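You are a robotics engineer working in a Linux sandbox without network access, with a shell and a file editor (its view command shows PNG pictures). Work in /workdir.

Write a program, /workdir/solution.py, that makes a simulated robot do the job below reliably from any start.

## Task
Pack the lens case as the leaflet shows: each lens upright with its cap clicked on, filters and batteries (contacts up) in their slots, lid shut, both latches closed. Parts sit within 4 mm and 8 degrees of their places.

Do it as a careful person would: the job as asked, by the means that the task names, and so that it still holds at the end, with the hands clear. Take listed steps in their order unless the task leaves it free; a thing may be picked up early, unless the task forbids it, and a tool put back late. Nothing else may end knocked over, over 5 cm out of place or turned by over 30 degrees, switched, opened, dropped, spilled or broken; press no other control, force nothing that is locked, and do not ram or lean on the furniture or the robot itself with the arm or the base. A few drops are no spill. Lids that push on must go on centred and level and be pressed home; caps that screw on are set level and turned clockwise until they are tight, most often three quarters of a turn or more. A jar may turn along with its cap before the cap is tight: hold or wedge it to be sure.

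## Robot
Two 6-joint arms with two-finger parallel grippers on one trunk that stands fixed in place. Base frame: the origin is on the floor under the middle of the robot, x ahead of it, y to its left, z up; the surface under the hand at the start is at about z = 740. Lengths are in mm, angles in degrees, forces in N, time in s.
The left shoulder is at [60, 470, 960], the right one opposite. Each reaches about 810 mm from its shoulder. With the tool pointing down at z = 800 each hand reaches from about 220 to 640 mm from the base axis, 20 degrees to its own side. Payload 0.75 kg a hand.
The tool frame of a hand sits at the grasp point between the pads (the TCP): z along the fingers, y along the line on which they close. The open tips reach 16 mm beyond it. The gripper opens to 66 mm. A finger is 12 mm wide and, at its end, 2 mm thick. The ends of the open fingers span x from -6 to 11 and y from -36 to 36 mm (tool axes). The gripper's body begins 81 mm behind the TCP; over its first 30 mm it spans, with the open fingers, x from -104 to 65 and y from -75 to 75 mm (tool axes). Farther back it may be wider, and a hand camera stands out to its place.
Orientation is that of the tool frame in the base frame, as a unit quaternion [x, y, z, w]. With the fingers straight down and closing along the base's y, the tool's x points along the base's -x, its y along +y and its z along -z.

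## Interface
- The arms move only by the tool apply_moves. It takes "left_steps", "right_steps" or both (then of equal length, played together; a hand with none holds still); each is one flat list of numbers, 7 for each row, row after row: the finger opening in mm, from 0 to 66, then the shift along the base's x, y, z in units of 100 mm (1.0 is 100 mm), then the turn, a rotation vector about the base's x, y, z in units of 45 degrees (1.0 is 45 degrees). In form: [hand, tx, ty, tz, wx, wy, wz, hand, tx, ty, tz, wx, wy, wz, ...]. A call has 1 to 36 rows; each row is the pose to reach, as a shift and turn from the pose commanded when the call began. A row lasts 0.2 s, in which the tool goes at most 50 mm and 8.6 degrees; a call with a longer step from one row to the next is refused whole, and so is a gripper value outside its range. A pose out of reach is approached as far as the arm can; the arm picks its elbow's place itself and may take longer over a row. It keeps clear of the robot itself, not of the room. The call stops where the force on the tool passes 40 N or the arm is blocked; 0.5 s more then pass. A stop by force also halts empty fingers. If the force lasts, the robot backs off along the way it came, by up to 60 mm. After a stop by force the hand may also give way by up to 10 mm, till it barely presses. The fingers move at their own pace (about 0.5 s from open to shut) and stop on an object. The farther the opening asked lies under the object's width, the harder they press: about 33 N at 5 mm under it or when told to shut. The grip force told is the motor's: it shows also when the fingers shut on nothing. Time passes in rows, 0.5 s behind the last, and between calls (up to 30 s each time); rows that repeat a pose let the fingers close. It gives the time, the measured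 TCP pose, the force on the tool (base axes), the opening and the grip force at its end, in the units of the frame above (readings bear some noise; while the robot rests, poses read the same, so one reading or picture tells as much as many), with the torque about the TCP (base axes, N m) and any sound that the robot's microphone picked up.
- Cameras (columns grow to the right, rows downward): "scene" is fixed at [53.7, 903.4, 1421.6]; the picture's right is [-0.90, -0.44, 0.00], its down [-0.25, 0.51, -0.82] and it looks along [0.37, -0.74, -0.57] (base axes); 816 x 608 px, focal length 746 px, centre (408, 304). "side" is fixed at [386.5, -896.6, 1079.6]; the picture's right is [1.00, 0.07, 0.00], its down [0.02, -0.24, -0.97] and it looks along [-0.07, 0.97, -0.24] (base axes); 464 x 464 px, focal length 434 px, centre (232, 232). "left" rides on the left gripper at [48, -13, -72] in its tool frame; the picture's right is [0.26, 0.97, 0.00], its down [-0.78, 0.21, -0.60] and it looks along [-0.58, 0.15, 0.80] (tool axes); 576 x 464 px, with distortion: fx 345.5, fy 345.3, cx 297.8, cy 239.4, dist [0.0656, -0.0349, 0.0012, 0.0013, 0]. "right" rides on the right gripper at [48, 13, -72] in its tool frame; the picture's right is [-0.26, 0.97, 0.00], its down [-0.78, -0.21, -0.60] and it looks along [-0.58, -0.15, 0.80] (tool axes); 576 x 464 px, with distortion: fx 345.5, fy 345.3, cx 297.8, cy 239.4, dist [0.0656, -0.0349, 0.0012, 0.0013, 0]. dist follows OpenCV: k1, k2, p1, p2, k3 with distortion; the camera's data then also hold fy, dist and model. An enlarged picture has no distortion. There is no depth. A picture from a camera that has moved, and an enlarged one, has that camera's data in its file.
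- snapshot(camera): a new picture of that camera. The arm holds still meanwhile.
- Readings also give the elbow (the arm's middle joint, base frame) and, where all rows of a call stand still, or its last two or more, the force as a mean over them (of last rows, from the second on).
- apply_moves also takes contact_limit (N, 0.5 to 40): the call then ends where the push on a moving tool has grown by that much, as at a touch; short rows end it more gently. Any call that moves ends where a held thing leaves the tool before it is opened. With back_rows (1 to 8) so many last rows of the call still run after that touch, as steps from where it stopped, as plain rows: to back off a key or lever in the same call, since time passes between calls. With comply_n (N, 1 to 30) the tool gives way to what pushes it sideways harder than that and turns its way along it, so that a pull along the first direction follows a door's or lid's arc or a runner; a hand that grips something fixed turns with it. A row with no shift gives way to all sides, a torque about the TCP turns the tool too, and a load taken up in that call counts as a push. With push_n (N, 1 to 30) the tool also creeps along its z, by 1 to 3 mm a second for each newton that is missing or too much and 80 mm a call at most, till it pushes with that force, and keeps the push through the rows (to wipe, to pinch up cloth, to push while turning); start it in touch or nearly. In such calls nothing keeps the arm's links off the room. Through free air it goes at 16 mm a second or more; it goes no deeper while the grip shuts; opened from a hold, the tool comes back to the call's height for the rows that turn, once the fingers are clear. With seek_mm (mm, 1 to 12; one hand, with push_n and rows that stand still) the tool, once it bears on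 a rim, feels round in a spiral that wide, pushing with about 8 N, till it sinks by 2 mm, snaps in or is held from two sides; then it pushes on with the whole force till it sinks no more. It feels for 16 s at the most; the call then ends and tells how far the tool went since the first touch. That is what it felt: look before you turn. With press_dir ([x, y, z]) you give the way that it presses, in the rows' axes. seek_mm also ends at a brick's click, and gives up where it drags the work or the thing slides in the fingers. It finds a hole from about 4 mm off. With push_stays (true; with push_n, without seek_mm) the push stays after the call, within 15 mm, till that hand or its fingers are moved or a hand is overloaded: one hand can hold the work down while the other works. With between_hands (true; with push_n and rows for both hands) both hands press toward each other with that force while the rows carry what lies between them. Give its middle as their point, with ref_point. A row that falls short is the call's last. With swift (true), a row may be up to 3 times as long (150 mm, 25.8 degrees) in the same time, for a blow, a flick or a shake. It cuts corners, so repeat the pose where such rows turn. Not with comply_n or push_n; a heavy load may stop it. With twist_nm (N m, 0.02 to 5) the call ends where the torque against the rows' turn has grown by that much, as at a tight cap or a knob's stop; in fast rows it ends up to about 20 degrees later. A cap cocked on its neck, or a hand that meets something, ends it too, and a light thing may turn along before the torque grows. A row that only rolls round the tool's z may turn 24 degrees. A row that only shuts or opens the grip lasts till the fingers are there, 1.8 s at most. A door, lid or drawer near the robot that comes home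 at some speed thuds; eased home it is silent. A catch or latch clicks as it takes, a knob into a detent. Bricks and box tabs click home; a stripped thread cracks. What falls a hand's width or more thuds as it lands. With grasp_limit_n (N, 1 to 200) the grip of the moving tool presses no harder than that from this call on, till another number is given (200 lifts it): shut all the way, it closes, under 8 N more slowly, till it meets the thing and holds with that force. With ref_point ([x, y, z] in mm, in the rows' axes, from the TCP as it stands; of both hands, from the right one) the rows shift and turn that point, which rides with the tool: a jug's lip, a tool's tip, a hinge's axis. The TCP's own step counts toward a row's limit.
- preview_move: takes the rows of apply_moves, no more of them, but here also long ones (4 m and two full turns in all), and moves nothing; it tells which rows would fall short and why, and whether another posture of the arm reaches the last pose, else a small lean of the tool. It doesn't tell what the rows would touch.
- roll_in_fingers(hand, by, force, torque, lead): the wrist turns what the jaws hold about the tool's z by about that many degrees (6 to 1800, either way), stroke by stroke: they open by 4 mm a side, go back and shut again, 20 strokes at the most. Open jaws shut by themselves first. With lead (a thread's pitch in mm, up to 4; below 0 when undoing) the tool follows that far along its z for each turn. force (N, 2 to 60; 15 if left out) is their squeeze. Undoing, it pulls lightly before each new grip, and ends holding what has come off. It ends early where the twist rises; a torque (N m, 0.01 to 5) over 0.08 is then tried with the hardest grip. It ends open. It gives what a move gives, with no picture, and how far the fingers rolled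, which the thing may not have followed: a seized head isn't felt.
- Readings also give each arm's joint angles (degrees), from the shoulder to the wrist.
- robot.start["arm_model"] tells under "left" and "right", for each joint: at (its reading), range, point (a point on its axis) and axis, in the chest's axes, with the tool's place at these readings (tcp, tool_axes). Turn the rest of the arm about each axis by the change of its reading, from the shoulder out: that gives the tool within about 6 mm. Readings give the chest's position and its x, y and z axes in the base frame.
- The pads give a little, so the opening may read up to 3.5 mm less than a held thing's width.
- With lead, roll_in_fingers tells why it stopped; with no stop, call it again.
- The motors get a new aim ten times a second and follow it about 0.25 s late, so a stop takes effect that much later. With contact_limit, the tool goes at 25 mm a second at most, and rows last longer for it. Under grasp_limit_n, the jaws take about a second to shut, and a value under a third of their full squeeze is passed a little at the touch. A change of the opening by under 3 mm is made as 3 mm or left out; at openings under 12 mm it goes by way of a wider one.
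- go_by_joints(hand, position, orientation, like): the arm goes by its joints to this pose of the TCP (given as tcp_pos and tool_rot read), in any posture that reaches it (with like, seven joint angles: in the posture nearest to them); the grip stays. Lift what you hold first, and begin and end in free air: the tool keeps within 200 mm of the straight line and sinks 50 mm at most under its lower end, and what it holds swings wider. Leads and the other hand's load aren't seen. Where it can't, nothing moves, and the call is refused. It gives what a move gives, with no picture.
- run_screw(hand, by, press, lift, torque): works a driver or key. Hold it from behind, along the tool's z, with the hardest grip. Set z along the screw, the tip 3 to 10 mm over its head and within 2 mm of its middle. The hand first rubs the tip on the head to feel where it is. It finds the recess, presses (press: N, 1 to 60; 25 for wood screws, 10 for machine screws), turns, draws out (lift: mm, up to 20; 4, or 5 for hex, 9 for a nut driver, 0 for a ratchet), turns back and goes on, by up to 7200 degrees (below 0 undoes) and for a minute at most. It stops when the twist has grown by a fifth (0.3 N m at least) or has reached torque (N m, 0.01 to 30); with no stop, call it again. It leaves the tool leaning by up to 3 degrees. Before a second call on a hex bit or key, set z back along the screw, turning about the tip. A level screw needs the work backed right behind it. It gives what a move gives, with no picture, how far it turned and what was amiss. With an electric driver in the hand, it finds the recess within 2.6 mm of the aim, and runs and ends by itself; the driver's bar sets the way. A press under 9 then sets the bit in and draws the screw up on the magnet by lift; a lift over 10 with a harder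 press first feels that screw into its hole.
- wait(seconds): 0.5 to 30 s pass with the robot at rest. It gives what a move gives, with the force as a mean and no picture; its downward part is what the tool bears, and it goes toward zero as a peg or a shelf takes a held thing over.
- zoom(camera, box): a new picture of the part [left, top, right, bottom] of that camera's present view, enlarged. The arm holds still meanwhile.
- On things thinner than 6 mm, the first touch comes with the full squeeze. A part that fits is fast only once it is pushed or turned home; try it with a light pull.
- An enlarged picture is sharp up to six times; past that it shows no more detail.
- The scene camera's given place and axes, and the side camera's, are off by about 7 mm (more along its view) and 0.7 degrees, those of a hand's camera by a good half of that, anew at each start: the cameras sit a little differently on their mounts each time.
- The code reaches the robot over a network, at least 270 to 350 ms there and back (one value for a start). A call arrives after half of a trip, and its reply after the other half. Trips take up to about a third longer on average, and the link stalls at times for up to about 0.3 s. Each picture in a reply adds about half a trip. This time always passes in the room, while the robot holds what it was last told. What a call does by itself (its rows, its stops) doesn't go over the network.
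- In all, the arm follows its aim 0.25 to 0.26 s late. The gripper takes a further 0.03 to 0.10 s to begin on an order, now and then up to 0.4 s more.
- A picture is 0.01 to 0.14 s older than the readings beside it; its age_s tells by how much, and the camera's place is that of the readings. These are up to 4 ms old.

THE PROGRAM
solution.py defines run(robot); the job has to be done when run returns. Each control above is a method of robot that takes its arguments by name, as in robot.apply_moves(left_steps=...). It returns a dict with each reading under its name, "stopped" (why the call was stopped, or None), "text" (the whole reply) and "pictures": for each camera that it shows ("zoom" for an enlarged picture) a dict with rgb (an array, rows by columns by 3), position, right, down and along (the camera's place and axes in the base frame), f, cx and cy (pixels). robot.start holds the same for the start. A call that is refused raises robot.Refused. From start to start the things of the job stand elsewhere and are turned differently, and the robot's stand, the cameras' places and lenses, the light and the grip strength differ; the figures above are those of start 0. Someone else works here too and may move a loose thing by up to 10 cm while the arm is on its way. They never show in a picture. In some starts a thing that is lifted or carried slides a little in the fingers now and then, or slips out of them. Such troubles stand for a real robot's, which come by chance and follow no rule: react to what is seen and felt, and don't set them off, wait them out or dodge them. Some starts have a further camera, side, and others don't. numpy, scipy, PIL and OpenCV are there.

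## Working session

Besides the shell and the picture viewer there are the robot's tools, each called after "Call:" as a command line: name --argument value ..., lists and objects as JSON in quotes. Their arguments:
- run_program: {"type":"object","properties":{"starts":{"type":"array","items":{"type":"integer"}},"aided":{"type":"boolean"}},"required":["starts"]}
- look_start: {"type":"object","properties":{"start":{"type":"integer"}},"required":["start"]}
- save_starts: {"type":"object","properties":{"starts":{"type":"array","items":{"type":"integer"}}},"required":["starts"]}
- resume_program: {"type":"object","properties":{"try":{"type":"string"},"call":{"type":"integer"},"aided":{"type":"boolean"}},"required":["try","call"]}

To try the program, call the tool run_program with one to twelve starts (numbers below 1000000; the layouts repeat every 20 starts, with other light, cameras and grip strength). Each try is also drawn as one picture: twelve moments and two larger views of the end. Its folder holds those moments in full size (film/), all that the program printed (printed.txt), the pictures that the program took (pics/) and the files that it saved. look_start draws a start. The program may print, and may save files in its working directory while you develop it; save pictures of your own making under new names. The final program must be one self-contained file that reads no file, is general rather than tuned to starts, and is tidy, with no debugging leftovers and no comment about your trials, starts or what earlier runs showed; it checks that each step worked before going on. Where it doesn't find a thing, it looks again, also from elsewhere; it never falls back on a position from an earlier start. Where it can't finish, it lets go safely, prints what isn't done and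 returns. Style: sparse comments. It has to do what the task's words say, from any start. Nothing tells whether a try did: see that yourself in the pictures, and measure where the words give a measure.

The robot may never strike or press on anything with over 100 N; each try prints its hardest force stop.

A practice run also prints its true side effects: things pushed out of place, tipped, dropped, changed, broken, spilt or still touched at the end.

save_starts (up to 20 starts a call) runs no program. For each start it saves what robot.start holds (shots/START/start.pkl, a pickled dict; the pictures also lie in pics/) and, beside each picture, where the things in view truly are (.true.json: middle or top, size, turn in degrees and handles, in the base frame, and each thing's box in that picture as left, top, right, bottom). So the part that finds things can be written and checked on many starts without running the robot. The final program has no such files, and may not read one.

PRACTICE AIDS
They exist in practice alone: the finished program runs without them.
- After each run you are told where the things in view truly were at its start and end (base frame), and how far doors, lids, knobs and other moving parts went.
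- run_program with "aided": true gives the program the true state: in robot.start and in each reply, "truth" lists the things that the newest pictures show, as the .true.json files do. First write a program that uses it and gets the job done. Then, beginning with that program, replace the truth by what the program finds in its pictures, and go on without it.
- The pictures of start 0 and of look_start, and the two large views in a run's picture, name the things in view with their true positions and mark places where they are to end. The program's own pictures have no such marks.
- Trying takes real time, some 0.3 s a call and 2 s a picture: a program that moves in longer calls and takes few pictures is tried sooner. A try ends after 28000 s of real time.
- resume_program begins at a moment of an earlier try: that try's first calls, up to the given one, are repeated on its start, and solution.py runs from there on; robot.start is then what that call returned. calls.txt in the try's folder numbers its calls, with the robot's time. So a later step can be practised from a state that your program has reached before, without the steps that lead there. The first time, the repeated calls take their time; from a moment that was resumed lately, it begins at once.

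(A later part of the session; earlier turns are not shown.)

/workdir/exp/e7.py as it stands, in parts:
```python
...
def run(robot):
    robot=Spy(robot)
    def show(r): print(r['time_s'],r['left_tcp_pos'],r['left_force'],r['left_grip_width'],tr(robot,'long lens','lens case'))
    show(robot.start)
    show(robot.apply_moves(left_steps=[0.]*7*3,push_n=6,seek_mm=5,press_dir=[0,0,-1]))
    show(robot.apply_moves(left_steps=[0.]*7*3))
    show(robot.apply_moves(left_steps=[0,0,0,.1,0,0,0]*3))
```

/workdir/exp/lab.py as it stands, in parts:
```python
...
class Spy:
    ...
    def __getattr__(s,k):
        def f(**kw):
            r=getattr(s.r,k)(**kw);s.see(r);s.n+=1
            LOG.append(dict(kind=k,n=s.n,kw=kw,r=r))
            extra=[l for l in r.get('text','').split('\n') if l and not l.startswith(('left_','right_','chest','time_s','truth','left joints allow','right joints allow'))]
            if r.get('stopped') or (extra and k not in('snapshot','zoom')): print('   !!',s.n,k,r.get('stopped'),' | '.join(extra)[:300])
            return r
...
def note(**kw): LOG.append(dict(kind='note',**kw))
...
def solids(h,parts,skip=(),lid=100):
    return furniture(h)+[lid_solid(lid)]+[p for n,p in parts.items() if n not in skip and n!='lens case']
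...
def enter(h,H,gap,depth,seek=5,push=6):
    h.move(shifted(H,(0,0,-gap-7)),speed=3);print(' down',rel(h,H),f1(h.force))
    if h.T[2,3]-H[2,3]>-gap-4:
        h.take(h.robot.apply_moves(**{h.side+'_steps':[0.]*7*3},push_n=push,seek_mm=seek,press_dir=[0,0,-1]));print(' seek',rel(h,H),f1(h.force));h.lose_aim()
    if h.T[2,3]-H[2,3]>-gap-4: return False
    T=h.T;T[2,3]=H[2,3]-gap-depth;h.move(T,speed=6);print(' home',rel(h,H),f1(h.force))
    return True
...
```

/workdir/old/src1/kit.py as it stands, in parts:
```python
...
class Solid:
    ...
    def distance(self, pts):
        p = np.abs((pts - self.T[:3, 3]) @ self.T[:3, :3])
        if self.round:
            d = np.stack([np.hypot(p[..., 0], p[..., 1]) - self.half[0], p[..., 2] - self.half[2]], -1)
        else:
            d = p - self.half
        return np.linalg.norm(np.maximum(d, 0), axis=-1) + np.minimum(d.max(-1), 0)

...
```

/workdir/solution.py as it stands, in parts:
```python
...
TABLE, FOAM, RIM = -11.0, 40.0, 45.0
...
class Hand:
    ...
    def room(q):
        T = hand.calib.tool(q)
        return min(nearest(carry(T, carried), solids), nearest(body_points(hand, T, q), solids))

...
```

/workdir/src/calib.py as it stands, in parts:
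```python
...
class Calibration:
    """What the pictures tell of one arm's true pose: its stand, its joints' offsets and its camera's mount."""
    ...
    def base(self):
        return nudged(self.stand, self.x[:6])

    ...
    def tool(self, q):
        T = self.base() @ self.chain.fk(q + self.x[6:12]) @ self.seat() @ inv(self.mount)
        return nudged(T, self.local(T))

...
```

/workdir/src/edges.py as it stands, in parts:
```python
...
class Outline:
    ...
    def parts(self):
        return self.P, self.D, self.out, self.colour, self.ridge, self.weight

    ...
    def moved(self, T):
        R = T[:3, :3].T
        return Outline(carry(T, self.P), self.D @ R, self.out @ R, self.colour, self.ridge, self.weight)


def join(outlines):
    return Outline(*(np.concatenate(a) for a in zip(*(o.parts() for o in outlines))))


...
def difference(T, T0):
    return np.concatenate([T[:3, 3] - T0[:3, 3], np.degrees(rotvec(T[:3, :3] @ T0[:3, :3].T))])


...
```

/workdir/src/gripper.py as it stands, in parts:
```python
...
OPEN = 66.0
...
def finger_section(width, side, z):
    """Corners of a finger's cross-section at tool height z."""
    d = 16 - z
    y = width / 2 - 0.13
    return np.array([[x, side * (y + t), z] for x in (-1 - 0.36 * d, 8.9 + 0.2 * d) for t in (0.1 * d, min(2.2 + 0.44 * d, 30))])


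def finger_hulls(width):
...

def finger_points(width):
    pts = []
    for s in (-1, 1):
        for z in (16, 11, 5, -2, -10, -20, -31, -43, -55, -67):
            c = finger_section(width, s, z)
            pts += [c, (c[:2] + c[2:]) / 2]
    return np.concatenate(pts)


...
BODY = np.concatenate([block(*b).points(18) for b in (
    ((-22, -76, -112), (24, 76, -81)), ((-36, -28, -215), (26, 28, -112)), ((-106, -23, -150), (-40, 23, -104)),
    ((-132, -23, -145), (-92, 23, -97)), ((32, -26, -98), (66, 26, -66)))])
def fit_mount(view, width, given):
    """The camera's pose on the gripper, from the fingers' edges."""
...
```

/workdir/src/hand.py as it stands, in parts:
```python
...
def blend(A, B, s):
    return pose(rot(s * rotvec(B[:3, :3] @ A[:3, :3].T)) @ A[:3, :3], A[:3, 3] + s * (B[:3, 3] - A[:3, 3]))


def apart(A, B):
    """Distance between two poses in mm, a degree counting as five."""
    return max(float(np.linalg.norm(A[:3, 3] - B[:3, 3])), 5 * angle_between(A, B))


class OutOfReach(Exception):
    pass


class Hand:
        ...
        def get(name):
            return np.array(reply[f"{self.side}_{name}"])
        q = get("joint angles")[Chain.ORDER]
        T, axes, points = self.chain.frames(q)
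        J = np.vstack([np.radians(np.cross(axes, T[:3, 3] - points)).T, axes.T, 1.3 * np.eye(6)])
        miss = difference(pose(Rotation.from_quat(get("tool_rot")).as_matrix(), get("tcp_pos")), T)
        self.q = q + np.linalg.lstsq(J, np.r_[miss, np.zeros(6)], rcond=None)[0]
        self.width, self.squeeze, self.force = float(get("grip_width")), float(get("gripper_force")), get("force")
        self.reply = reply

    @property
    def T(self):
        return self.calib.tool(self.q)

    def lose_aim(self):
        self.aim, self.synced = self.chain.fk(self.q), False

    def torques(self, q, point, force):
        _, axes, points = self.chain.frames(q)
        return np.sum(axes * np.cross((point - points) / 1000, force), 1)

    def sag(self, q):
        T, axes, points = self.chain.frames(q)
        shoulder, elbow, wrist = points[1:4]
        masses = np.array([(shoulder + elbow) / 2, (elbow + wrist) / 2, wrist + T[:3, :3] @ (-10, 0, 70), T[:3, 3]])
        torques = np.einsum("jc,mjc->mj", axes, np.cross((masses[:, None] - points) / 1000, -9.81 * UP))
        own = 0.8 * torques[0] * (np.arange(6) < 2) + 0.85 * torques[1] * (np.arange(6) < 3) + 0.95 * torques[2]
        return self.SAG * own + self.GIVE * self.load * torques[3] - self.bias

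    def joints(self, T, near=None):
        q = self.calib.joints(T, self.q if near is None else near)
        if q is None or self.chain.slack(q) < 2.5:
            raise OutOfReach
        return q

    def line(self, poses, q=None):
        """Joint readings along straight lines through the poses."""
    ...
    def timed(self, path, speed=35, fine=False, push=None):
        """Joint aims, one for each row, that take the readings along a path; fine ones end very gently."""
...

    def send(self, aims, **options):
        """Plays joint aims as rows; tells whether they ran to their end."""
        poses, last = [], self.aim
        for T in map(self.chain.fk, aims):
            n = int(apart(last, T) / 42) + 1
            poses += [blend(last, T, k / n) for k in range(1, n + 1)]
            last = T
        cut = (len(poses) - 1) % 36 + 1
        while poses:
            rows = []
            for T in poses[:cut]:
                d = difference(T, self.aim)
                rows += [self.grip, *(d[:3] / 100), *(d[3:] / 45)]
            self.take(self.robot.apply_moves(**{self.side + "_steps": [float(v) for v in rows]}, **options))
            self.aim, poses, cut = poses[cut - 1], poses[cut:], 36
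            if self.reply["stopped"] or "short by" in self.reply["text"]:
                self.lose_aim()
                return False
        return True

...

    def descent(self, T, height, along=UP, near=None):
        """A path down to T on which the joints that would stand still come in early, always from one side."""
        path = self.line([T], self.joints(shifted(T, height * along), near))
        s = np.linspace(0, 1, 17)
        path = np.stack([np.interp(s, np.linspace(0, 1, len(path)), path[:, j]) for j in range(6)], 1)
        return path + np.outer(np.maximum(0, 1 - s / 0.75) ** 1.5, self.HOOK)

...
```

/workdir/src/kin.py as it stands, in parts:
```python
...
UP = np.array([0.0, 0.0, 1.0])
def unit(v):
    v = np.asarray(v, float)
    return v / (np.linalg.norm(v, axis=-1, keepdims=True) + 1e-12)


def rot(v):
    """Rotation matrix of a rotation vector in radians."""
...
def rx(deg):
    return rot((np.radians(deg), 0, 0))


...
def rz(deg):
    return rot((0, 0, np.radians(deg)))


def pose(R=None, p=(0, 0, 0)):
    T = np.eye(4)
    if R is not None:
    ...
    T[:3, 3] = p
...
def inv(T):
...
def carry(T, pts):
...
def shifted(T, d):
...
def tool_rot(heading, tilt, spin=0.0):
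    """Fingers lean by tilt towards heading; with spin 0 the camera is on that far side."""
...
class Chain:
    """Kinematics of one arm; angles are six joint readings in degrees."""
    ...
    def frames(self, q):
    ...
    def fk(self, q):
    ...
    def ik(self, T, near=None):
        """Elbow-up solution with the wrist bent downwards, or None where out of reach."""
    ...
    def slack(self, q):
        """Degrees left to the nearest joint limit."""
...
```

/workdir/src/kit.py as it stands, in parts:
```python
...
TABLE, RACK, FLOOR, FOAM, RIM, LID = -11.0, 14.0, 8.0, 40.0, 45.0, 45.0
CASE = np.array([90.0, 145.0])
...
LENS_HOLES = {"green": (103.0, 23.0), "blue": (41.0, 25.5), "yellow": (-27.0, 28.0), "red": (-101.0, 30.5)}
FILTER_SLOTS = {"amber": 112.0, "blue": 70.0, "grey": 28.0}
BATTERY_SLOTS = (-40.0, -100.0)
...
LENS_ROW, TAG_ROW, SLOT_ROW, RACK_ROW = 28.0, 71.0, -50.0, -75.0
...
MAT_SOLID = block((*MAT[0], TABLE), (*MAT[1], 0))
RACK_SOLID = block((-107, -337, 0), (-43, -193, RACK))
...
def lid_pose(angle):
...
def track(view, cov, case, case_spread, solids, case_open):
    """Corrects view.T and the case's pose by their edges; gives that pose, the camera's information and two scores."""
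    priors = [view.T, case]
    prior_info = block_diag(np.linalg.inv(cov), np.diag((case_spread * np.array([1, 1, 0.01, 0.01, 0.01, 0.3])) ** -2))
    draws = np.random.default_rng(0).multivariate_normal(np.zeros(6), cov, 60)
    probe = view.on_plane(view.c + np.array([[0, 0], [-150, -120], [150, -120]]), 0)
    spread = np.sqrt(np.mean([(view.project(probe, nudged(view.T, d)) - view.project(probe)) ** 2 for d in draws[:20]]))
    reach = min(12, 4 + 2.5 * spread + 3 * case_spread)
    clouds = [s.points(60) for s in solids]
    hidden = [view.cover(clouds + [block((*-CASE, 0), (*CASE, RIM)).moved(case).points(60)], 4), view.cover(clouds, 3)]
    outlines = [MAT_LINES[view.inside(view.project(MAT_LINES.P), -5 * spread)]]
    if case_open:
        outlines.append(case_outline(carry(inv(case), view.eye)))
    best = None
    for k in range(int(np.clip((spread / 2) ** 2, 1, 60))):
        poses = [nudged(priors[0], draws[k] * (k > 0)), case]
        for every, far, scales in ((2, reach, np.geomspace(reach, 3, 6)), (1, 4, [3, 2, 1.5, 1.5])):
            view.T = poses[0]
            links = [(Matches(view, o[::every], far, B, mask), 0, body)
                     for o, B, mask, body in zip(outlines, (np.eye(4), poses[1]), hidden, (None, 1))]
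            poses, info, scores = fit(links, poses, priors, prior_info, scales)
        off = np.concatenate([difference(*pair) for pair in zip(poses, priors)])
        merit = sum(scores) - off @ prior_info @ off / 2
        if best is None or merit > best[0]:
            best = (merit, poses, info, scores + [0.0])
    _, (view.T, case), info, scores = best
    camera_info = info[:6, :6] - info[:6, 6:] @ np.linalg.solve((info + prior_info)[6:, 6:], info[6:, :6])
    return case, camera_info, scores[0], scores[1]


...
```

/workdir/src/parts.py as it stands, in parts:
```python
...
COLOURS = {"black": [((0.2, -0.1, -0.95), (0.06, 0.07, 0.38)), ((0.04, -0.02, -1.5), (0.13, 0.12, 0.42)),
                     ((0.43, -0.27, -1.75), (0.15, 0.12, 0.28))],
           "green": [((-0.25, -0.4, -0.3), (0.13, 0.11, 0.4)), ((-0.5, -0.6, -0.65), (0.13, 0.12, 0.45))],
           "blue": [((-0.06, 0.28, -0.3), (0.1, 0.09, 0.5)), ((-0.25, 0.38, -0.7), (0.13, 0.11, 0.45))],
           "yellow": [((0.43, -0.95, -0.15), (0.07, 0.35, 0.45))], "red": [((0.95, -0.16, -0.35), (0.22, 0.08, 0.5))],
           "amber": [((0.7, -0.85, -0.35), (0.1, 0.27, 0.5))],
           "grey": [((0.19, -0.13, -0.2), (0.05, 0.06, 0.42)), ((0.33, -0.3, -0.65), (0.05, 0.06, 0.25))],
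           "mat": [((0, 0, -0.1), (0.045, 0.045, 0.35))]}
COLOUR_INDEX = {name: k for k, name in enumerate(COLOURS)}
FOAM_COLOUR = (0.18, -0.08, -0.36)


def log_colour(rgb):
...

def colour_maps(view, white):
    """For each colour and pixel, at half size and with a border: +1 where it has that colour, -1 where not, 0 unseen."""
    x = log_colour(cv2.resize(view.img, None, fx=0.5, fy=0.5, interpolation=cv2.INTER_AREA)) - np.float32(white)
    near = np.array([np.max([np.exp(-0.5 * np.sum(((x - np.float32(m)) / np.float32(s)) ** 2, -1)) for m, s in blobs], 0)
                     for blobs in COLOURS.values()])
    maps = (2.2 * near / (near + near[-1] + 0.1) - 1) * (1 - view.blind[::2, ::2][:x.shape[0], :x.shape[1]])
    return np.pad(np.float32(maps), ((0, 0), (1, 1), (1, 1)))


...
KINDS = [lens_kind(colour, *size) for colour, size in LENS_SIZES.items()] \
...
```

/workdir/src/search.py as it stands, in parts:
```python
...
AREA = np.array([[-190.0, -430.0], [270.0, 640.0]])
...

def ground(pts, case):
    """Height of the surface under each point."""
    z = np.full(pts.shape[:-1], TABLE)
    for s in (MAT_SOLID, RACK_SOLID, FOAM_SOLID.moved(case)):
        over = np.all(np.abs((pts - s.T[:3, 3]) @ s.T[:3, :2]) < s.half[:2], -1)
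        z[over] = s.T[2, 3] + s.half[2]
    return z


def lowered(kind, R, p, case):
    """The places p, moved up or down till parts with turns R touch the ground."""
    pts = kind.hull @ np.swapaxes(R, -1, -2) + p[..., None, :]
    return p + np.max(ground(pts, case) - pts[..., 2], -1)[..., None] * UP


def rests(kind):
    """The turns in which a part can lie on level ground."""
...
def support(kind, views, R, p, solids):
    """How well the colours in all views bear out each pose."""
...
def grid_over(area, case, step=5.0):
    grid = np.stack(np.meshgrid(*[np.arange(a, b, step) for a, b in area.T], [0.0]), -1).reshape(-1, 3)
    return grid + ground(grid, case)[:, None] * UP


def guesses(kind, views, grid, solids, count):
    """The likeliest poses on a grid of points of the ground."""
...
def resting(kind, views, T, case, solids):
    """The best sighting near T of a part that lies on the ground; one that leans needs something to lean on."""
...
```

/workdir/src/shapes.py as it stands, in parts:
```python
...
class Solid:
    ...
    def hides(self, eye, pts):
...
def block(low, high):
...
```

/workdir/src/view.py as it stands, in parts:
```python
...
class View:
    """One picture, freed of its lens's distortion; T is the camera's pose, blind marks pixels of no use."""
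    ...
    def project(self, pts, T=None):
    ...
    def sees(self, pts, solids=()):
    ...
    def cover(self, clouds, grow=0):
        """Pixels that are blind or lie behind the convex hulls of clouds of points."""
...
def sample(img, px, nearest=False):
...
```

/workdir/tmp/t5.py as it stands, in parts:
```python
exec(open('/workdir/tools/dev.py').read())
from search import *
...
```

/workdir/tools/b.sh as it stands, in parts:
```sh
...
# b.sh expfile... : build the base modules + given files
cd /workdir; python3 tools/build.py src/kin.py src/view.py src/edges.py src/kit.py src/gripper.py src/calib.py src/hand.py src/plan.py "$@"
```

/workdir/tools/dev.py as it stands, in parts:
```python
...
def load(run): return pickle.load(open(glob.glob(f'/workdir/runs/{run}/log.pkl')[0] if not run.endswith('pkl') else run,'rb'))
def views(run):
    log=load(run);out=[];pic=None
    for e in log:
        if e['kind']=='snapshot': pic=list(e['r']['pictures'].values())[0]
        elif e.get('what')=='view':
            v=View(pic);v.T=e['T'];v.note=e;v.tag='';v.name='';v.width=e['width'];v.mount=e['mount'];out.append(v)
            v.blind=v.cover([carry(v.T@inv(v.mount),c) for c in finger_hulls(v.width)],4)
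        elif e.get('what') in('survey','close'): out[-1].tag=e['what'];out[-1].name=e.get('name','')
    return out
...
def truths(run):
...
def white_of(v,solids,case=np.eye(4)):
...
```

```bash
cd /workdir
cat > tmp/t10.py <<'E'
exec(open('/workdir/tools/dev.py').read())
seen=set()
for f in sorted(glob.glob('runs/0*/log.pkl')):
    if int(f[5:8])<8 or int(f[5:8])>21: continue
    try: L=[e for e in pickle.load(open(f,'rb')) if 'r' in e]
    except Exception as ex: continue
    for i,e in enumerate(L):
        r=e['r'];t=[l for l in r.get('text','').split('\n') if l and not l.startswith(('left_','right_','chest','time_s','truth','left joints allow','right joints allow'))]
        if e['kind'] in('snapshot','zoom'): continue
        if t:
            import re
            key=re.sub(r'[-\d.]+','',' '.join(t))[:150]
            if key not in seen: seen.add(key);print(f[5:8],e['n'],repr(r['stopped']),t,[k for k in r if not k.startswith(('left','right','chest'))] if 'heard' in key else '')
        if r['stopped'] or 'seek_mm' in e['kw']:
            side='left' if 'left_steps' in e['kw'] else 'right'
            nx=[x for x in L[i+1:i+4] if x['kind']=='apply_moves'][:1]
            for x in nx:
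                if side+'_steps' in x['kw']: print('     ',f[5:8],e['n'],'seek' if 'seek_mm' in e['kw'] else 'stop','force',r[side+'_force'],'next cmd',np.array(x['kw'][side+'_steps'][-6:-3])*100,'moved',np.array(x['r'][side+'_tcp_pos'])-r[side+'_tcp_pos'])
E
python3 tmp/t10.py | cut -c1-420
```

```text
008 5 None ['left hand out of reach, approached as far as the arm can: row 6 (row 6: joint 6 at its end (1 is at the shoulder); short by 8.0 mm and 5.0 degrees)'] 
008 21 'stopped in row 5 (left hand): the held thing left the tool; the commanded pose is now the measured one' ['stopped in row 5 (left hand): the held thing left the tool; the commanded pose is now the measured one'] 
      008 21 stop force [-0.3, 1.7, 1.8] next cmd [ 130.67 -358.77   21.78] moved [ 131.  -356.1   12. ]
008 41 None ['left hand out of reach, approached as far as the arm can: row 3 (row 3: the arm is stretched; short by 16.0 mm and 1.0 degrees)'] 
012 26 'stopped in row 3 (left hand): it sank and bears again, or is held from two sides; the commanded pose is now the measured one' ['the left tool went since the first touch: [1.1, -0.9, -29.6]', 'stopped in row 3 (left hand): it sank and bears again, or is held from two sides; the commanded pose is now the measured one'] 
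      012 26 seek force [0.1, 0.6, 2.2] next cmd [ 4.96 -3.1  12.31] moved [-0.1 -0.1  0.1]
      012 89 seek force [0.6, -1.8, 3.4] next cmd [  4.08  -0.87 -10.46] moved [ 2.3 -0.7 -5.9]
013 187 None ['heard: snap'] ['stopped', 'text', 'time_s', 'heard', 'truth', 'pictures']
      015 340 seek force [-1.8, 1.1, -0.7] next cmd [ 1.85 -2.13  4.85] moved [ 0.  -0.4  0.1]
016 362 None ['the right tool went since the first touch: [0.6, -0.8, -0.5]'] 
      016 362 seek force [-5.4, -4.2, 9.5] next cmd [0. 0. 0.] moved [-0.7  0.7 -0.1]
018 24 None ['heard: thud'] ['stopped', 'text', 'time_s', 'heard', 'truth', 'pictures']
021 54 None ['heard: click'] ['stopped', 'text', 'time_s', 'heard', 'truth', 'pictures']
```

```bash
cd /workdir; python3 - <<'E'
import pickle,glob
L=pickle.load(open(glob.glob('runs/018*/log.pkl')[0],'rb'))
print([repr(e['r']['heard']) for e in L if 'r' in e and 'heard' in e['r']][:5])
s=open('src/hand.py').read()
a=s.index('class OutOfReach');b=s.index('    @property\n    def T')
s=s[:a]+'''class Setback(Exception):
    """A step that cannot be made or did not come off."""


class Hand:
    """One arm. Its aims allow for the sag and drag of its soft joints; poses are true ones in the mat's frame."""
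    SAG = np.array([0, 0.137, 0.175, 1.0, 0.4, 0])
    DRAG = np.array([0.18, 0.6, 0.45, 0.22, 0.05, 0.22])
    GIVE = np.degrees(1 / np.array([43, 265, 227, 10.4, 37, 10.4]))
    HOOK = np.array([0.6, 0, 0, -1.0, 0, 1.2])

    def __init__(self, robot, side):
        self.robot, self.side, self.sign = robot, side, 1 if side == "left" else -1
        self.chain = Chain(robot.start["arm_model"][side], np.array(robot.start["chest position"]))
        self.grip, self.load, self.bias, self.heard = OPEN, 0.0, np.zeros(6), ""
        self.call("wait", seconds=1.0)
        self.aim, self.synced = self.chain.fk(self.q), False
        view = View(robot.snapshot(camera=side)["pictures"][side])
        self.given = inv(self.chain.fk(self.q)) @ view.read
        self.calib = Calibration(self.chain, fit_mount(view, self.width, self.given))

    def call(self, control, **arguments):
        try:
            reply = getattr(self.robot, control)(**arguments)
        except self.robot.Refused as refusal:
            raise Setback(str(refusal))
        self.heard += str(reply.get("heard", ""))
        if control != "snapshot":
            self.read(lambda name: np.array(reply[f"{self.side}_{name}"]))
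        return reply

    def read(self, get):
        q = get("joint angles")[Chain.ORDER]
        T, axes, points = self.chain.frames(q)
        J = np.vstack([np.radians(np.cross(axes, T[:3, 3] - points)).T, axes.T, 1.3 * np.eye(6)])
        miss = difference(pose(Rotation.from_quat(get("tool_rot")).as_matrix(), get("tcp_pos")), T)
        self.q = q + np.linalg.lstsq(J, np.r_[miss, np.zeros(6)], rcond=None)[0]
        self.width = float(get("grip_width"))

'''+s[b:]
s=s.replace('''    def lose_aim(self):
        self.aim, self.synced = self.chain.fk(self.q), False

''','')
s=s.replace('raise OutOfReach','raise Setback("out of reach")')
a=s.index('    def send');b=s.index('    def descent')
s=s[:a]+'''    def play(self, poses, **options):
        rows = []
        for T in poses:
            d = difference(T, self.aim)
            rows += [self.grip, *(d[:3] / 100), *(d[3:] / 45)]
        reply = self.call("apply_moves", **{self.side + "_steps": [float(v) for v in rows]}, **options)
        self.aim = poses[-1]
        return reply

    def catch(self):
        """After a stop the command is the measured pose, from which the arm would sag."""
        self.aim, self.synced = self.chain.fk(self.q), False
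        self.play([blend(self.aim, self.chain.fk(self.q - self.sag(self.q)), s) for s in (0.5, 1)])

    def send(self, aims):
        poses, last = [], self.aim
        for T in map(self.chain.fk, aims):
            n = int(apart(last, T) / 42) + 1
            poses += [blend(last, T, k / n) for k in range(1, n + 1)]
            last = T
        cut = (len(poses) - 1) % 36 + 1
        while poses:
            reply = self.play(poses[:cut])
            poses, cut = poses[cut:], 36
            if reply["stopped"] or "short by" in reply["text"]:
                self.catch()
                raise Setback(reply["stopped"] or "a move fell short")

    def follow(self, path, speed=35, fine=False):
        self.send(self.timed(path, speed, fine))

    def move(self, *poses, speed=20, fine=False):
        self.follow(self.line(poses), speed, fine)

'''+s[b:]
a=s.index('    def descent')
s=s[:a]+'''    def descent(self, T, height=22):
        """A path down to T on which the joints that would stand still come in early, always from one side."""
        path = self.line([T], self.joints(shifted(T, height * UP), self.calib.joints(T)))
        s = np.linspace(0, 1, 17)
        path = np.stack([np.interp(s, np.linspace(0, 1, len(path)), path[:, j]) for j in range(6)], 1)
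        return path + np.outer(np.maximum(0, 1 - s / 0.75) ** 1.5, self.HOOK)

    def adapt(self, gain):
        self.bias = np.clip(self.bias + gain * (self.goal - self.q), -2, 2)

    def hop(self, T):
        """Small corrections stick in the joints, so each one is a hop and a new, smooth approach."""
        path = self.descent(T)
        up = self.timed(self.line([self.calib.tool(path[0])]), 14)
        self.send(up + up[-1:] + self.timed(path, 14, True))

    def press(self, T, force, rows=3):
        """Aims beyond T by as much as the joints give under that force."""
        q = self.joints(T)
        give = self.GIVE * self.torques(q, self.chain.fk(q)[:3, 3], np.asarray(force, float))
        self.send([q - self.sag(q) + self.DRAG * np.sign(give) + give * min(1, (k + 1) / rows) for k in range(rows + 2)])

    def seek(self, radius):
        self.play([self.aim] * 3, push_n=6, seek_mm=radius, press_dir=[0, 0, -1])
        self.catch()

    def jump(self, q):
        T, like = self.chain.fk(q - self.sag(q)), np.zeros(7)
        like[Chain.ORDER] = q
        reply = self.call("go_by_joints", hand=self.side, position=T[:3, 3].tolist(), like=like.tolist(),
                          orientation=Rotation.from_matrix(T[:3, :3]).as_quat().tolist())
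        self.aim, self.synced = T, True
        if reply["stopped"]:
            self.catch()
            raise Setback(reply["stopped"])

    def fingers(self, grip, force=200):
        self.grip = grip
        self.play([self.aim], grasp_limit_n=force)

    def picture(self):
        view = View(self.call("snapshot", camera=self.side)["pictures"][self.side])
        self.q = self.chain.ik(view.read @ inv(self.given), self.q)
        view.T = self.calib.mount
        view.blind = view.cover(finger_hulls(self.width), 4)
        view.T = self.T @ self.calib.mount
        return view
'''
open('src/hand.py','w').write(s)
E
cat tools/fake.py; python3 - <<'E'
import pickle,glob,numpy as np
np.set_printoptions(precision=1,suppress=True)
L=pickle.load(open(glob.glob('/workdir/runs/022_start7/log.pkl')[0],'rb'))
t=[e['r']['truth'] for e in L if 'r' in e and e['r'].get('truth')]
seen={}
for tt in t:
    for x in tt: seen[x['name']]=x
for n in ('lens case','lens case lid','left case latch','wide lens cap'): print(seen.get(n))
print(list(seen))
E
```

```text
["'thud'"]
"""offline Hand with ideal calibration"""
import pickle,numpy as np
from plan import *
def fake(side,start=0,origin=(405,20,751)):
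    st=pickle.load(open(f'/workdir/shots/{start}/start.pkl','rb'))
    h=Hand.__new__(Hand);h.side=side;h.chain=Chain(st['arm_model'][side],np.array(st['chest position']))
    h.grip,h.load,h.bias,h.width=66.,0.,np.zeros(6),66.
    h.q=np.array(st[side+'_joint angles'])[Chain.ORDER]
    h.given=inv(h.chain.fk(h.q))@View(st['pictures'][side]).read
    h.calib=Calibration(h.chain,h.given);h.calib.restart(pose(None,-np.array(origin,float)))
    return h
{'name': 'lens case', 'centre': [449.0, 70.0, 773.0], 'size': [290.0, 192.0, 45.0], 'yaw': -90.0, 'tilt': 0, 'foot_top_z': [751.0, 796.0]}
{'name': 'lens case lid', 'centre': [602.0, 70.0, 882.0], 'handles': [[585.0, 70.0, 978.0]], 'moves': 'turns', 'axis': [0.0, 1.0, 0.0], 'pivot': [547.0, 70.0, 796.0], 'now': 100.0, 'shut_open': [0.0, 100.0]}
{'name': 'left case latch', 'centre': [337.0, 155.0, 780.0], 'handles': [[320.0, 155.0, 784.0]], 'moves': 'turns', 'axis': [0.0, -1.0, 0.0], 'pivot': [357.0, 155.0, 774.0], 'now': 75.0, 'shut_open': [0.0, 75.0]}
{'name': 'wide lens cap', 'centre': [624.0, -228.0, 755.0], 'size': [44.0, 44.0, 11.0], 'yaw': 136.0, 'tilt': 38, 'foot_top_z': [732.0, 778.0]}
['wide lens', 'normal lens', 'portrait lens', 'long lens', 'amber filter', 'daylight filter', 'dense filter', 'camera battery', 'wide lens cap', 'normal lens cap', 'portrait lens cap', 'long lens cap', 'left case latch', 'right case latch', 'lens case', 'lens case lid', 'work board', 'leaflet', 'blue plug', 'red plug', 'white lead', 'white plug', 'yellow lead']
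```

```bash
cd /workdir; cat > src/plan.py <<'E'
import numpy as np
from hand import *
from search import *

PINCH = np.array([3.9, 0.0, 12.0])
RISE = 60.0


class Room:
    """Solids to keep clear of."""

    def __init__(self, solids):
        self.solids = solids
        middle = np.array([s.T[:3, 3] for s in solids])
        reach = np.array([np.abs(s.T[:3, :3]) @ s.half for s in solids])
        self.low, self.high = middle - reach, middle + reach

    def gap(self, pts, far=30.0):
        near = np.maximum(self.low - pts.max(0), pts.min(0) - self.high).max(1) < far
        return min([far] + [self.solids[k].distance(pts).min() for k in np.flatnonzero(near)])


def tool_at(p, R, point=PINCH):
    return pose(R, np.asarray(p, float) - R @ point)


def body_points(hand, T, q):
    elbow, wrist = carry(hand.calib.base(), hand.chain.frames(q)[2][2:4])
    return np.vstack([carry(T, BODY), np.linspace(wrist, elbow, 8) - 32 * UP])


def posture(hand, T):
    """Joint readings for a pose that leaves the joints room to work, or None."""
    q = hand.calib.joints(T)
    if q is None or hand.chain.slack(q) < 7 or q[4] < 14 or abs(q[3]) > 115 or q[2] < 24:
        return None
    return q


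def stance(hand, T, width, room, rise=RISE):
    """How ill a pose suits the arm and its surroundings, coming down from above; infinite where it won't do."""
    q = posture(hand, T)
    if q is None or posture(hand, shifted(T, rise * UP)) is None:
        return np.inf
    fingers = carry(T, finger_points(width))
    if room.gap(fingers, 1) < 0.3:
        return np.inf
    body = body_points(hand, T, q)
    tips = room.gap(np.vstack([fingers + h * UP for h in (4, rise / 3, rise)]), 8)
    space = min(room.gap(body), room.gap(body + rise * UP))
    if tips < 1.5 or space < 9:
        return np.inf
    return 8 / tips + 40 / (space - 5) + abs(q[3]) / 60 + 25 / min(q[4], 45) + 60 / min(q[2], 50) \
        + 4 / min(hand.chain.slack(q), 20)


def best_pose(hand, options, width, room, rise=25.0):
    """Of (pose, extra cost) pairs the pose that suits best and is not far to go, or None."""
    costs = [stance(hand, T, width, room, rise) + extra for T, extra in options]
    costs = [c + np.abs(posture(hand, T) - hand.q).max() / 120 if c < np.inf else c for c, (T, _) in zip(costs, options)]
    return options[np.argmin(costs)][0] if min(costs, default=np.inf) < np.inf else None


def vantage(hand, point, distance, room, screens, headings=range(0, 360, 20)):
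    """A pose from which the camera sees a point beyond the fingertips, from as nearly above as can be."""
    target = carry(hand.calib.mount, distance * unit([0, -0.26, 1]))
    options = []
    for heading in headings:
        for tilt in (5, 15, 25, 35, 45):
            T = tool_at(point, tool_rot(heading, tilt), target)
            eye = carry(T, hand.calib.mount[:3, 3])
            if room.gap(carry(T, finger_points(OPEN))) > 20 and not any(s.hides(eye, point[None])[0] for s in screens):
                options.append((T, 6 * (1 - unit(eye - point)[2])))
    return best_pose(hand, options, OPEN, room)


def route(hand, goal, room, above, cargo):
    """Joint path to the readings goal: up in the room, across in the room above, and down; cargo(T) gives points."""
    ends = [hand.T, hand.calib.tool(goal)]

    def gap(q, where):
        T = hand.calib.tool(q)
        return min(where.gap(cargo(T)), where.gap(body_points(hand, T, q)))

    def clear(path, where, need):
        return all(hand.chain.slack(q) > 3 and gap(q, where) > need for q in path)

    def climb(q, T, z):
        rise = z - T[2, 3]
        if rise < 5:
            return q[None]
        inward = unit((carry(hand.calib.base(), hand.chain.shoulder) - T[:3, 3]) * (1, 1, 0))
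        for back in (0, 0.6, -0.4):
            stops = [shifted(T, min(rise, 40) * UP), shifted(T, rise * UP + back * max(0, rise - 40) * inward)]
            try:
                path = hand.line(stops, q)
            except Setback:
                continue
            if path[:, 4].min() > 6 and clear(path[2::2], room, min(gap(q, room), 8) - 3):
                return path
        return None

    def across(a, b):
        return np.linspace(a, b, int(np.abs(a - b).max() / 4) + 2)

    def level(path):
        """The same way with the tool turning about the vertical, as far as the arm can."""
        poses = [hand.calib.tool(q) for q in path]
        yaw = np.unwrap([np.arctan2(T[1, 1], T[0, 1]) for T in poses])
        first, last = (pose(rot(-yaw[k] * UP) @ poses[k][:3, :3]) for k in (0, -1))
        for share in (1.0, 0.6):
            better = [hand.calib.joints(blend(T, pose(rot(a * UP) @ blend(first, last, s)[:3, :3], T[:3, 3]), share), q)
                      for T, q, a, s in zip(poses, path, yaw, np.linspace(0, 1, len(path)))]
            if all(q is not None and q[4] > 10 and hand.chain.slack(q) > 3 for q in better):
                return np.array(better)
        return path

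    options = sorted(((z, pull) for z in (0, 100, 125, 150, 190, 240, 310) for pull in (0, 70, 150)),
                     key=lambda o: sum(max(0, o[0] - T[2, 3]) for T in ends) + 1.2 * o[1])
    climbs = {}
    for margin in (22, 12):
        for z, pull in options:
            if z not in climbs:
                climbs[z] = [climb(q, T, z) for q, T in zip((hand.q, goal), ends)]
            up, down = climbs[z]
            if up is None or down is None:
                continue
            middle = (up[-1] + down[-1]) / 2
            if pull:
                middle = hand.calib.joints(shifted(hand.calib.tool(middle), (-pull, 0, pull / 4)), middle)
                if middle is None:
                    continue
            over = np.vstack([across(up[-1], middle)[:-1], across(middle, down[-1])])
            over = level(over) if hand.load else over
            if clear(over[::-1], above, margin):
                return np.vstack([up[:-1], over, down[::-1][1:]])
    raise Setback("no clear way")


class Grip:
    """A way to hold a part: the tool's pose in the part's frame, the part's width between the pads, and a cost."""

    def __init__(self, G, width, cost=0.0):
        self.G, self.width, self.cost = G, width, cost
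        self.opening = min(OPEN, width + 14)


def grips_for(kind):
    h = kind.half[2]
    steep, flat = (0, 10, 20, 30, 38, 45, 53), (45, 60, 75, 90, 105, 120, 135)
    ways = {"lens": [(0, steep, (0, 0, h - 12), 0), (0, flat, (0, 0, 0), 1)],
            "cap": [(0, (0, 8, 16, 24, 32), (0, 0, 2.8), 0)],
            "filter": [(0, steep[:4], (0, 0, 15), 0), (0, steep[4:], (-3.8, 0, 13), 1), (0, flat[1:4], (-2.5, 0, 0), 2),
                       (90, steep[:4], (0, 0, 15), 4)],
            "battery": [(side, pitches, (0, 0, z), cost + side / 90) for side in (0, 90)
                        for pitches, z, cost in ((steep, h - 12, 0), (flat, 0, 1))]}
    grips = []
    for side, pitches, pinch, cost in ways[kind.family]:
        for pitch in pitches:
            for spin in (0, 180):
                G = tool_at(pinch, tool_rot(side, pitch, spin))
                sides_unseen = kind.family != "cap" and np.hypot(*carry(G, (48, 0, -72))[:2]) < 36
                grips.append(Grip(G, 2 * kind.half[0 if side else 1],
                                  cost + 1.5 * sides_unseen + pitch / 12 * (kind.family == "cap")))
    return grips


def symmetries(kind):
    if kind.round:
        return np.array([pose(rz(a)) for a in range(0, 360, 15)])
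    return np.array([pose(rz(a) @ rx(b)) for a in (0, 180) for b in ((0, 90, 180, 270) if kind.family == "filter" else (0,))])


class Place:
    """A pose in which a part can rest, and how far it sinks into a hole there."""

    def __init__(self, T, depth=0.0):
        self.T, self.depth = T, depth


def holds(hands, kind, T, room, grips):
    """For each hand and grip that can hold a part at T, the cost and the pose of the tool."""
    if kind.round and abs(T[2, 2]) < 0.999:
        side = unit(np.cross(UP, T[:3, 2]))
        T = pose(np.column_stack([np.cross(side, T[:3, 2]), side, T[:3, 2]]), T[:3, 3])
    found, turned = {}, T @ symmetries(kind)
    for grip in grips:
        tools = turned @ grip.G
        for tool in tools[(tools[:, 2, 2] < -0.5) & (np.abs(tools[:, 2, 1]) < 0.22)]:
            lean = 3 * (1 + tool[2, 2]) + 8 * abs(tool[2, 1])
            for hand in hands:
                cost = stance(hand, tool, grip.opening, room) + lean + grip.cost / 2
                if cost < found.get((hand, grip), (np.inf,))[0]:
                    found[hand, grip] = (cost, tool)
    return found


def prospects(hands, kind, goal, stops, room, grips):
    """The cost of getting a part to the goal from each stop, and from each hand's grip."""
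    table = {place: holds(hands, kind, place.T, room, grips) for place in [goal] + stops}
    from_place, from_grip = {goal: 0.0}, {}
    for _ in range(4):
        for place, rest in from_place.items():
            for key, (cost, _) in table[place].items():
                from_grip[key] = min(from_grip.get(key, np.inf), cost + rest)
        for place in stops:
            costs = [cost + from_grip[key] for key, (cost, _) in table[place].items() if key in from_grip]
            if costs:
                from_place[place] = min(costs) + 5
    return from_place, from_grip
E
python3 - <<'E'
s=open('/workdir/src/search.py').read()
a=s.index('def ground');b=s.index('def lowered')
s=s[:a]+'''def ground(pts, case):
    """Height of the surface under each point."""
    z = np.full(pts.shape[:-1], TABLE)
    for solid in (MAT_SOLID, RACK_SOLID):
        z[np.all(np.abs(pts - solid.T[:3, 3])[..., :2] < solid.half[:2], -1)] = solid.T[2, 3] + solid.half[2]
    local = carry(inv(case), pts)[..., :2]
    over = np.all(np.abs(local) < CASE, -1)
    x, y = local[over].T
    hollow = [np.hypot(x - LENS_ROW, y - at) < r for at, r in LENS_HOLES.values()] \\
        + [(abs(x - SLOT_ROW) < 26) & (abs(y - at) < 4.5) for at in FILTER_SLOTS.values()] \\
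        + [(abs(x - SLOT_ROW) < 20) & (abs(y - at) < 11.5) for at in BATTERY_SLOTS]
    z[over] = np.where(np.any(hollow, 0), FLOOR, FOAM)
    return z


'''+s[b:]
s=s.replace('''    return grid + ground(grid, case)[:, None] * UP
''','''    in_case = np.all(np.abs(carry(inv(case), grid)[:, :2]) < CASE, 1)
    return grid + np.where(in_case, FOAM, ground(grid, case))[:, None] * UP
''')
open('/workdir/src/search.py','w').write(s)
s=open('/workdir/src/parts.py').read()
s=s.replace('''           "mat": [((0, 0, -0.1), (0.045, 0.045, 0.35))]}''','''           "mat": [((0, 0, -0.1), (0.045, 0.045, 0.35))], "foam": [((0.18, -0.08, -0.33), (0.05, 0.05, 0.12))]}''')
s=s.replace('FOAM_COLOUR = (0.18, -0.08, -0.36)\n','')
s=s.replace('''    maps = (2.2 * near / (near + near[-1] + 0.1) - 1) *''','''    rivals = near[-2] + near[-1] * (np.arange(len(near)) == COLOUR_INDEX["black"])[:, None, None] + 0.1
    maps = (2.2 * near / (near + rivals) - 1)[:-2] *''')
s=s.replace('''    return np.pad(np.float32(maps)''','''    return np.pad(np.float32(maps)''')
s=s.replace('''def colour_maps(view, white):''','''def mat_colour(view, case, solids):
    """How the mat's colour comes out in a picture, judged by what it shows of the mat and the foam; or None."""
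    mat = np.stack(np.meshgrid(np.arange(-98, 150, 19.7), np.arange(-368, 370, 19.9), [0.0]), -1).reshape(-1, 3)
    foam = carry(case, [(x, y, FOAM + 0.5) for x in (-81, -13, 81) for y in range(-130, 131, 10)])
    colours = np.vstack([log_colour(sample(view.img, view.project(P[view.sees(P, solids)]))) - offset
                         for P, offset in ((mat, 0), (foam, np.array(COLOURS["foam"][0][0])))])
    if len(colours) < 16:
        return None
    return np.median(colours[colours[:, 2] >= np.percentile(colours[:, 2], 45)], 0)


def colour_maps(view, white):''')
open('/workdir/src/parts.py','w').write(s)
s=open('/workdir/src/kit.py').read()
s=s.replace('''    """Corrects view.T and the case's pose by their edges; gives that pose, the camera's information and two scores."""''','''    """Corrects view.T and the case's pose by their edges.

    Gives that pose, the information on the camera, the weight of the matched edges and the share of the case's.
    """''')
s=s.replace('''best = (merit, poses, info, scores + [0.0])
    _, (view.T, case), info, scores = best''','''share = (scores[1] + 15) / (links[1][0].weight.sum() + 15) if case_open else 1.0
            best = (merit, poses, info, sum(scores), share)
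    _, (view.T, case), info, score, share = best''')
s=s.replace('return case, camera_info, scores[0], scores[1]','return case, camera_info, score, share')
open('/workdir/src/kit.py','w').write(s)
s=open('/workdir/src/gripper.py').read()
s=s.replace('''def finger_points(width):
    pts = []
    for s in (-1, 1):
        for z in (16, 11, 5, -2, -10, -20, -31, -43, -55, -67):
            c = finger_section(width, s, z)
            pts += [c, (c[:2] + c[2:]) / 2]
    return np.concatenate(pts)
''','''SHUT_FINGER = np.concatenate([np.vstack([c, (c[:2] + c[2:]) / 2]) for c in (
    finger_section(0, 1, z) for z in (16, 11, 5, -2, -10, -20, -31, -43, -55, -67))])


def finger_points(width):
    finger = SHUT_FINGER + (0, width / 2, 0)
    return np.vstack([finger, finger * (1, -1, 1)])
''')
open('/workdir/src/gripper.py','w').write(s)
E
python3 tmp/t5.py 7 6 | cut -c1-330; df -h /workdir | tail -1
```

```text
start 7 9
12 13s rec d0.8 1.39 | blc d0.7 1.38 | yec d0.7 1.36 | grc d1.5 t37/38 1.21 | b d0.2 1.19 | rel d0.2 1.13 | grf d0.3 1.07 | yel d0.3 1.06 | amf d0.9 1.05 | grl d0.8 t90/89 1.02 | blf d0.5 1.00 | bll d0.9 t91/89 0.97
  missing [('camera battery', array([-106.,  291.,   28.]), 0)]
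  rack [0.71 1.05 0.65 0.74 0.69 1.   1.07 0.63 0.76]
start 6 9
12 15s rec d0.8 1.40 | blc d0.9 1.38 | yec d0.7 1.37 | grc d0.7 1.29 | b d0.9 t90/90 1.08 | grf d0.6 1.06 | yel d0.3 1.05 | amf d0.7 1.02 | rel d0.3 1.02 | grl d0.2 1.01 | blf d0.4 0.98 | bll d0.1 1.03
  missing [('camera battery', array([-92., 360.,  28.]), 0)]
  rack [0.62 1.02 0.65 0.68 0.66 0.98 1.06 0.59 0.7 ]
/dev/vda        252G  2.5G   79G   3% /
```

```bash
cd /workdir; cat > tmp/t11.py <<'E'
exec(open('/workdir/tools/dev.py').read())
sol=[block((-90,-145,0),(90,145,RIM)),RACK_SOLID,LID_SOLID.moved(lid_pose(100))]
run='022_start6';V=[v for v in views(run) if v.note['score']>60 and v.tag=='survey'];TT=truths(run)
for v in V: v.maps=colour_maps(v,white_of(v,sol)[0])
g=grid_over(AREA,I);g=g[g[:,2]<30];k=KINDS[-1]
_,P=pickle.load(open('tmp/colours2.pkl','rb'))
sol+=[KINDS[i].solid.moved(T) for i,T in P[6] if i<11]
print([(t['p'],t['yaw']) for t in TT if t['kind'] is k])
for T in guesses(k,V,g,sol,10):
    s=resting(k,[v for v in V if v.sees(T[None,:3,3]+10*UP,sol)[0]],T,I,sol)
    print(T[:3,3],T[2,:3],np.degrees(np.arctan2(T[1,1],T[0,1])).round()-90,support(k,V,T[None,:3,:3],T[None,:3,3],sol),'->',s.T[:3,3],'%.2f %.2f %.2f'%(s.score,s.edges,s.colours))
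E
python3 tmp/t11.py
```

```text
[(array([-92., 360.,  28.]), -92.0), (array([-177.,  293.,    8.]), -110.0)]
[  15.  -430.    -0.5] [-1.  0.  0.] -90.0 [0.51] -> [  13.7  -427.45   -0.49] 0.39 0.16 0.46
[ 200.  -430.    -0.5] [-1.  0.  0.] -252.0 [0.51] -> [ 193.22 -429.5    -0.53] 0.33 0.12 0.43
[-130.  -100.    -0.5] [-1.  0.  0.] 90.0 [0.51] -> [-125.72 -102.36   -0.62] -0.14 0.33 0.12
[-180.  295.    8.] [-0.  1.  0.] -153.0 [0.51] -> [-176.24  293.53    8.17] 1.08 0.83 0.50
[ 225.  -430.    -0.5] [-1.  0.  0.] -252.0 [0.5] -> [ 219.68 -430.2    -0.52] 0.39 0.15 0.49
[ 105.  -430.    -0.5] [-1.  0.  0.] -54.0 [0.5] -> [ 105.11 -431.81   -0.51] 0.41 0.19 0.44
[ 165.  -425.    -0.5] [-1.  0.  0.] 0.0 [0.49] -> [ 168.7  -425.39   -0.49] 0.50 0.25 0.51
[-90. 360.  28.] [0. 0. 1.] 90.0 [0.49] -> [-91.89 359.76  28.07] 1.17 0.90 0.54
[  40.  -425.    -0.5] [-1.  0.  0.] -90.0 [0.47] -> [  37.73 -428.82   -0.48] 0.34 0.13 0.43
[-120.  -90.   28.] [0. 0. 1.] 36.0 [0.45] -> [-119.22  -90.18   28.37] 0.38 0.26 0.39
```

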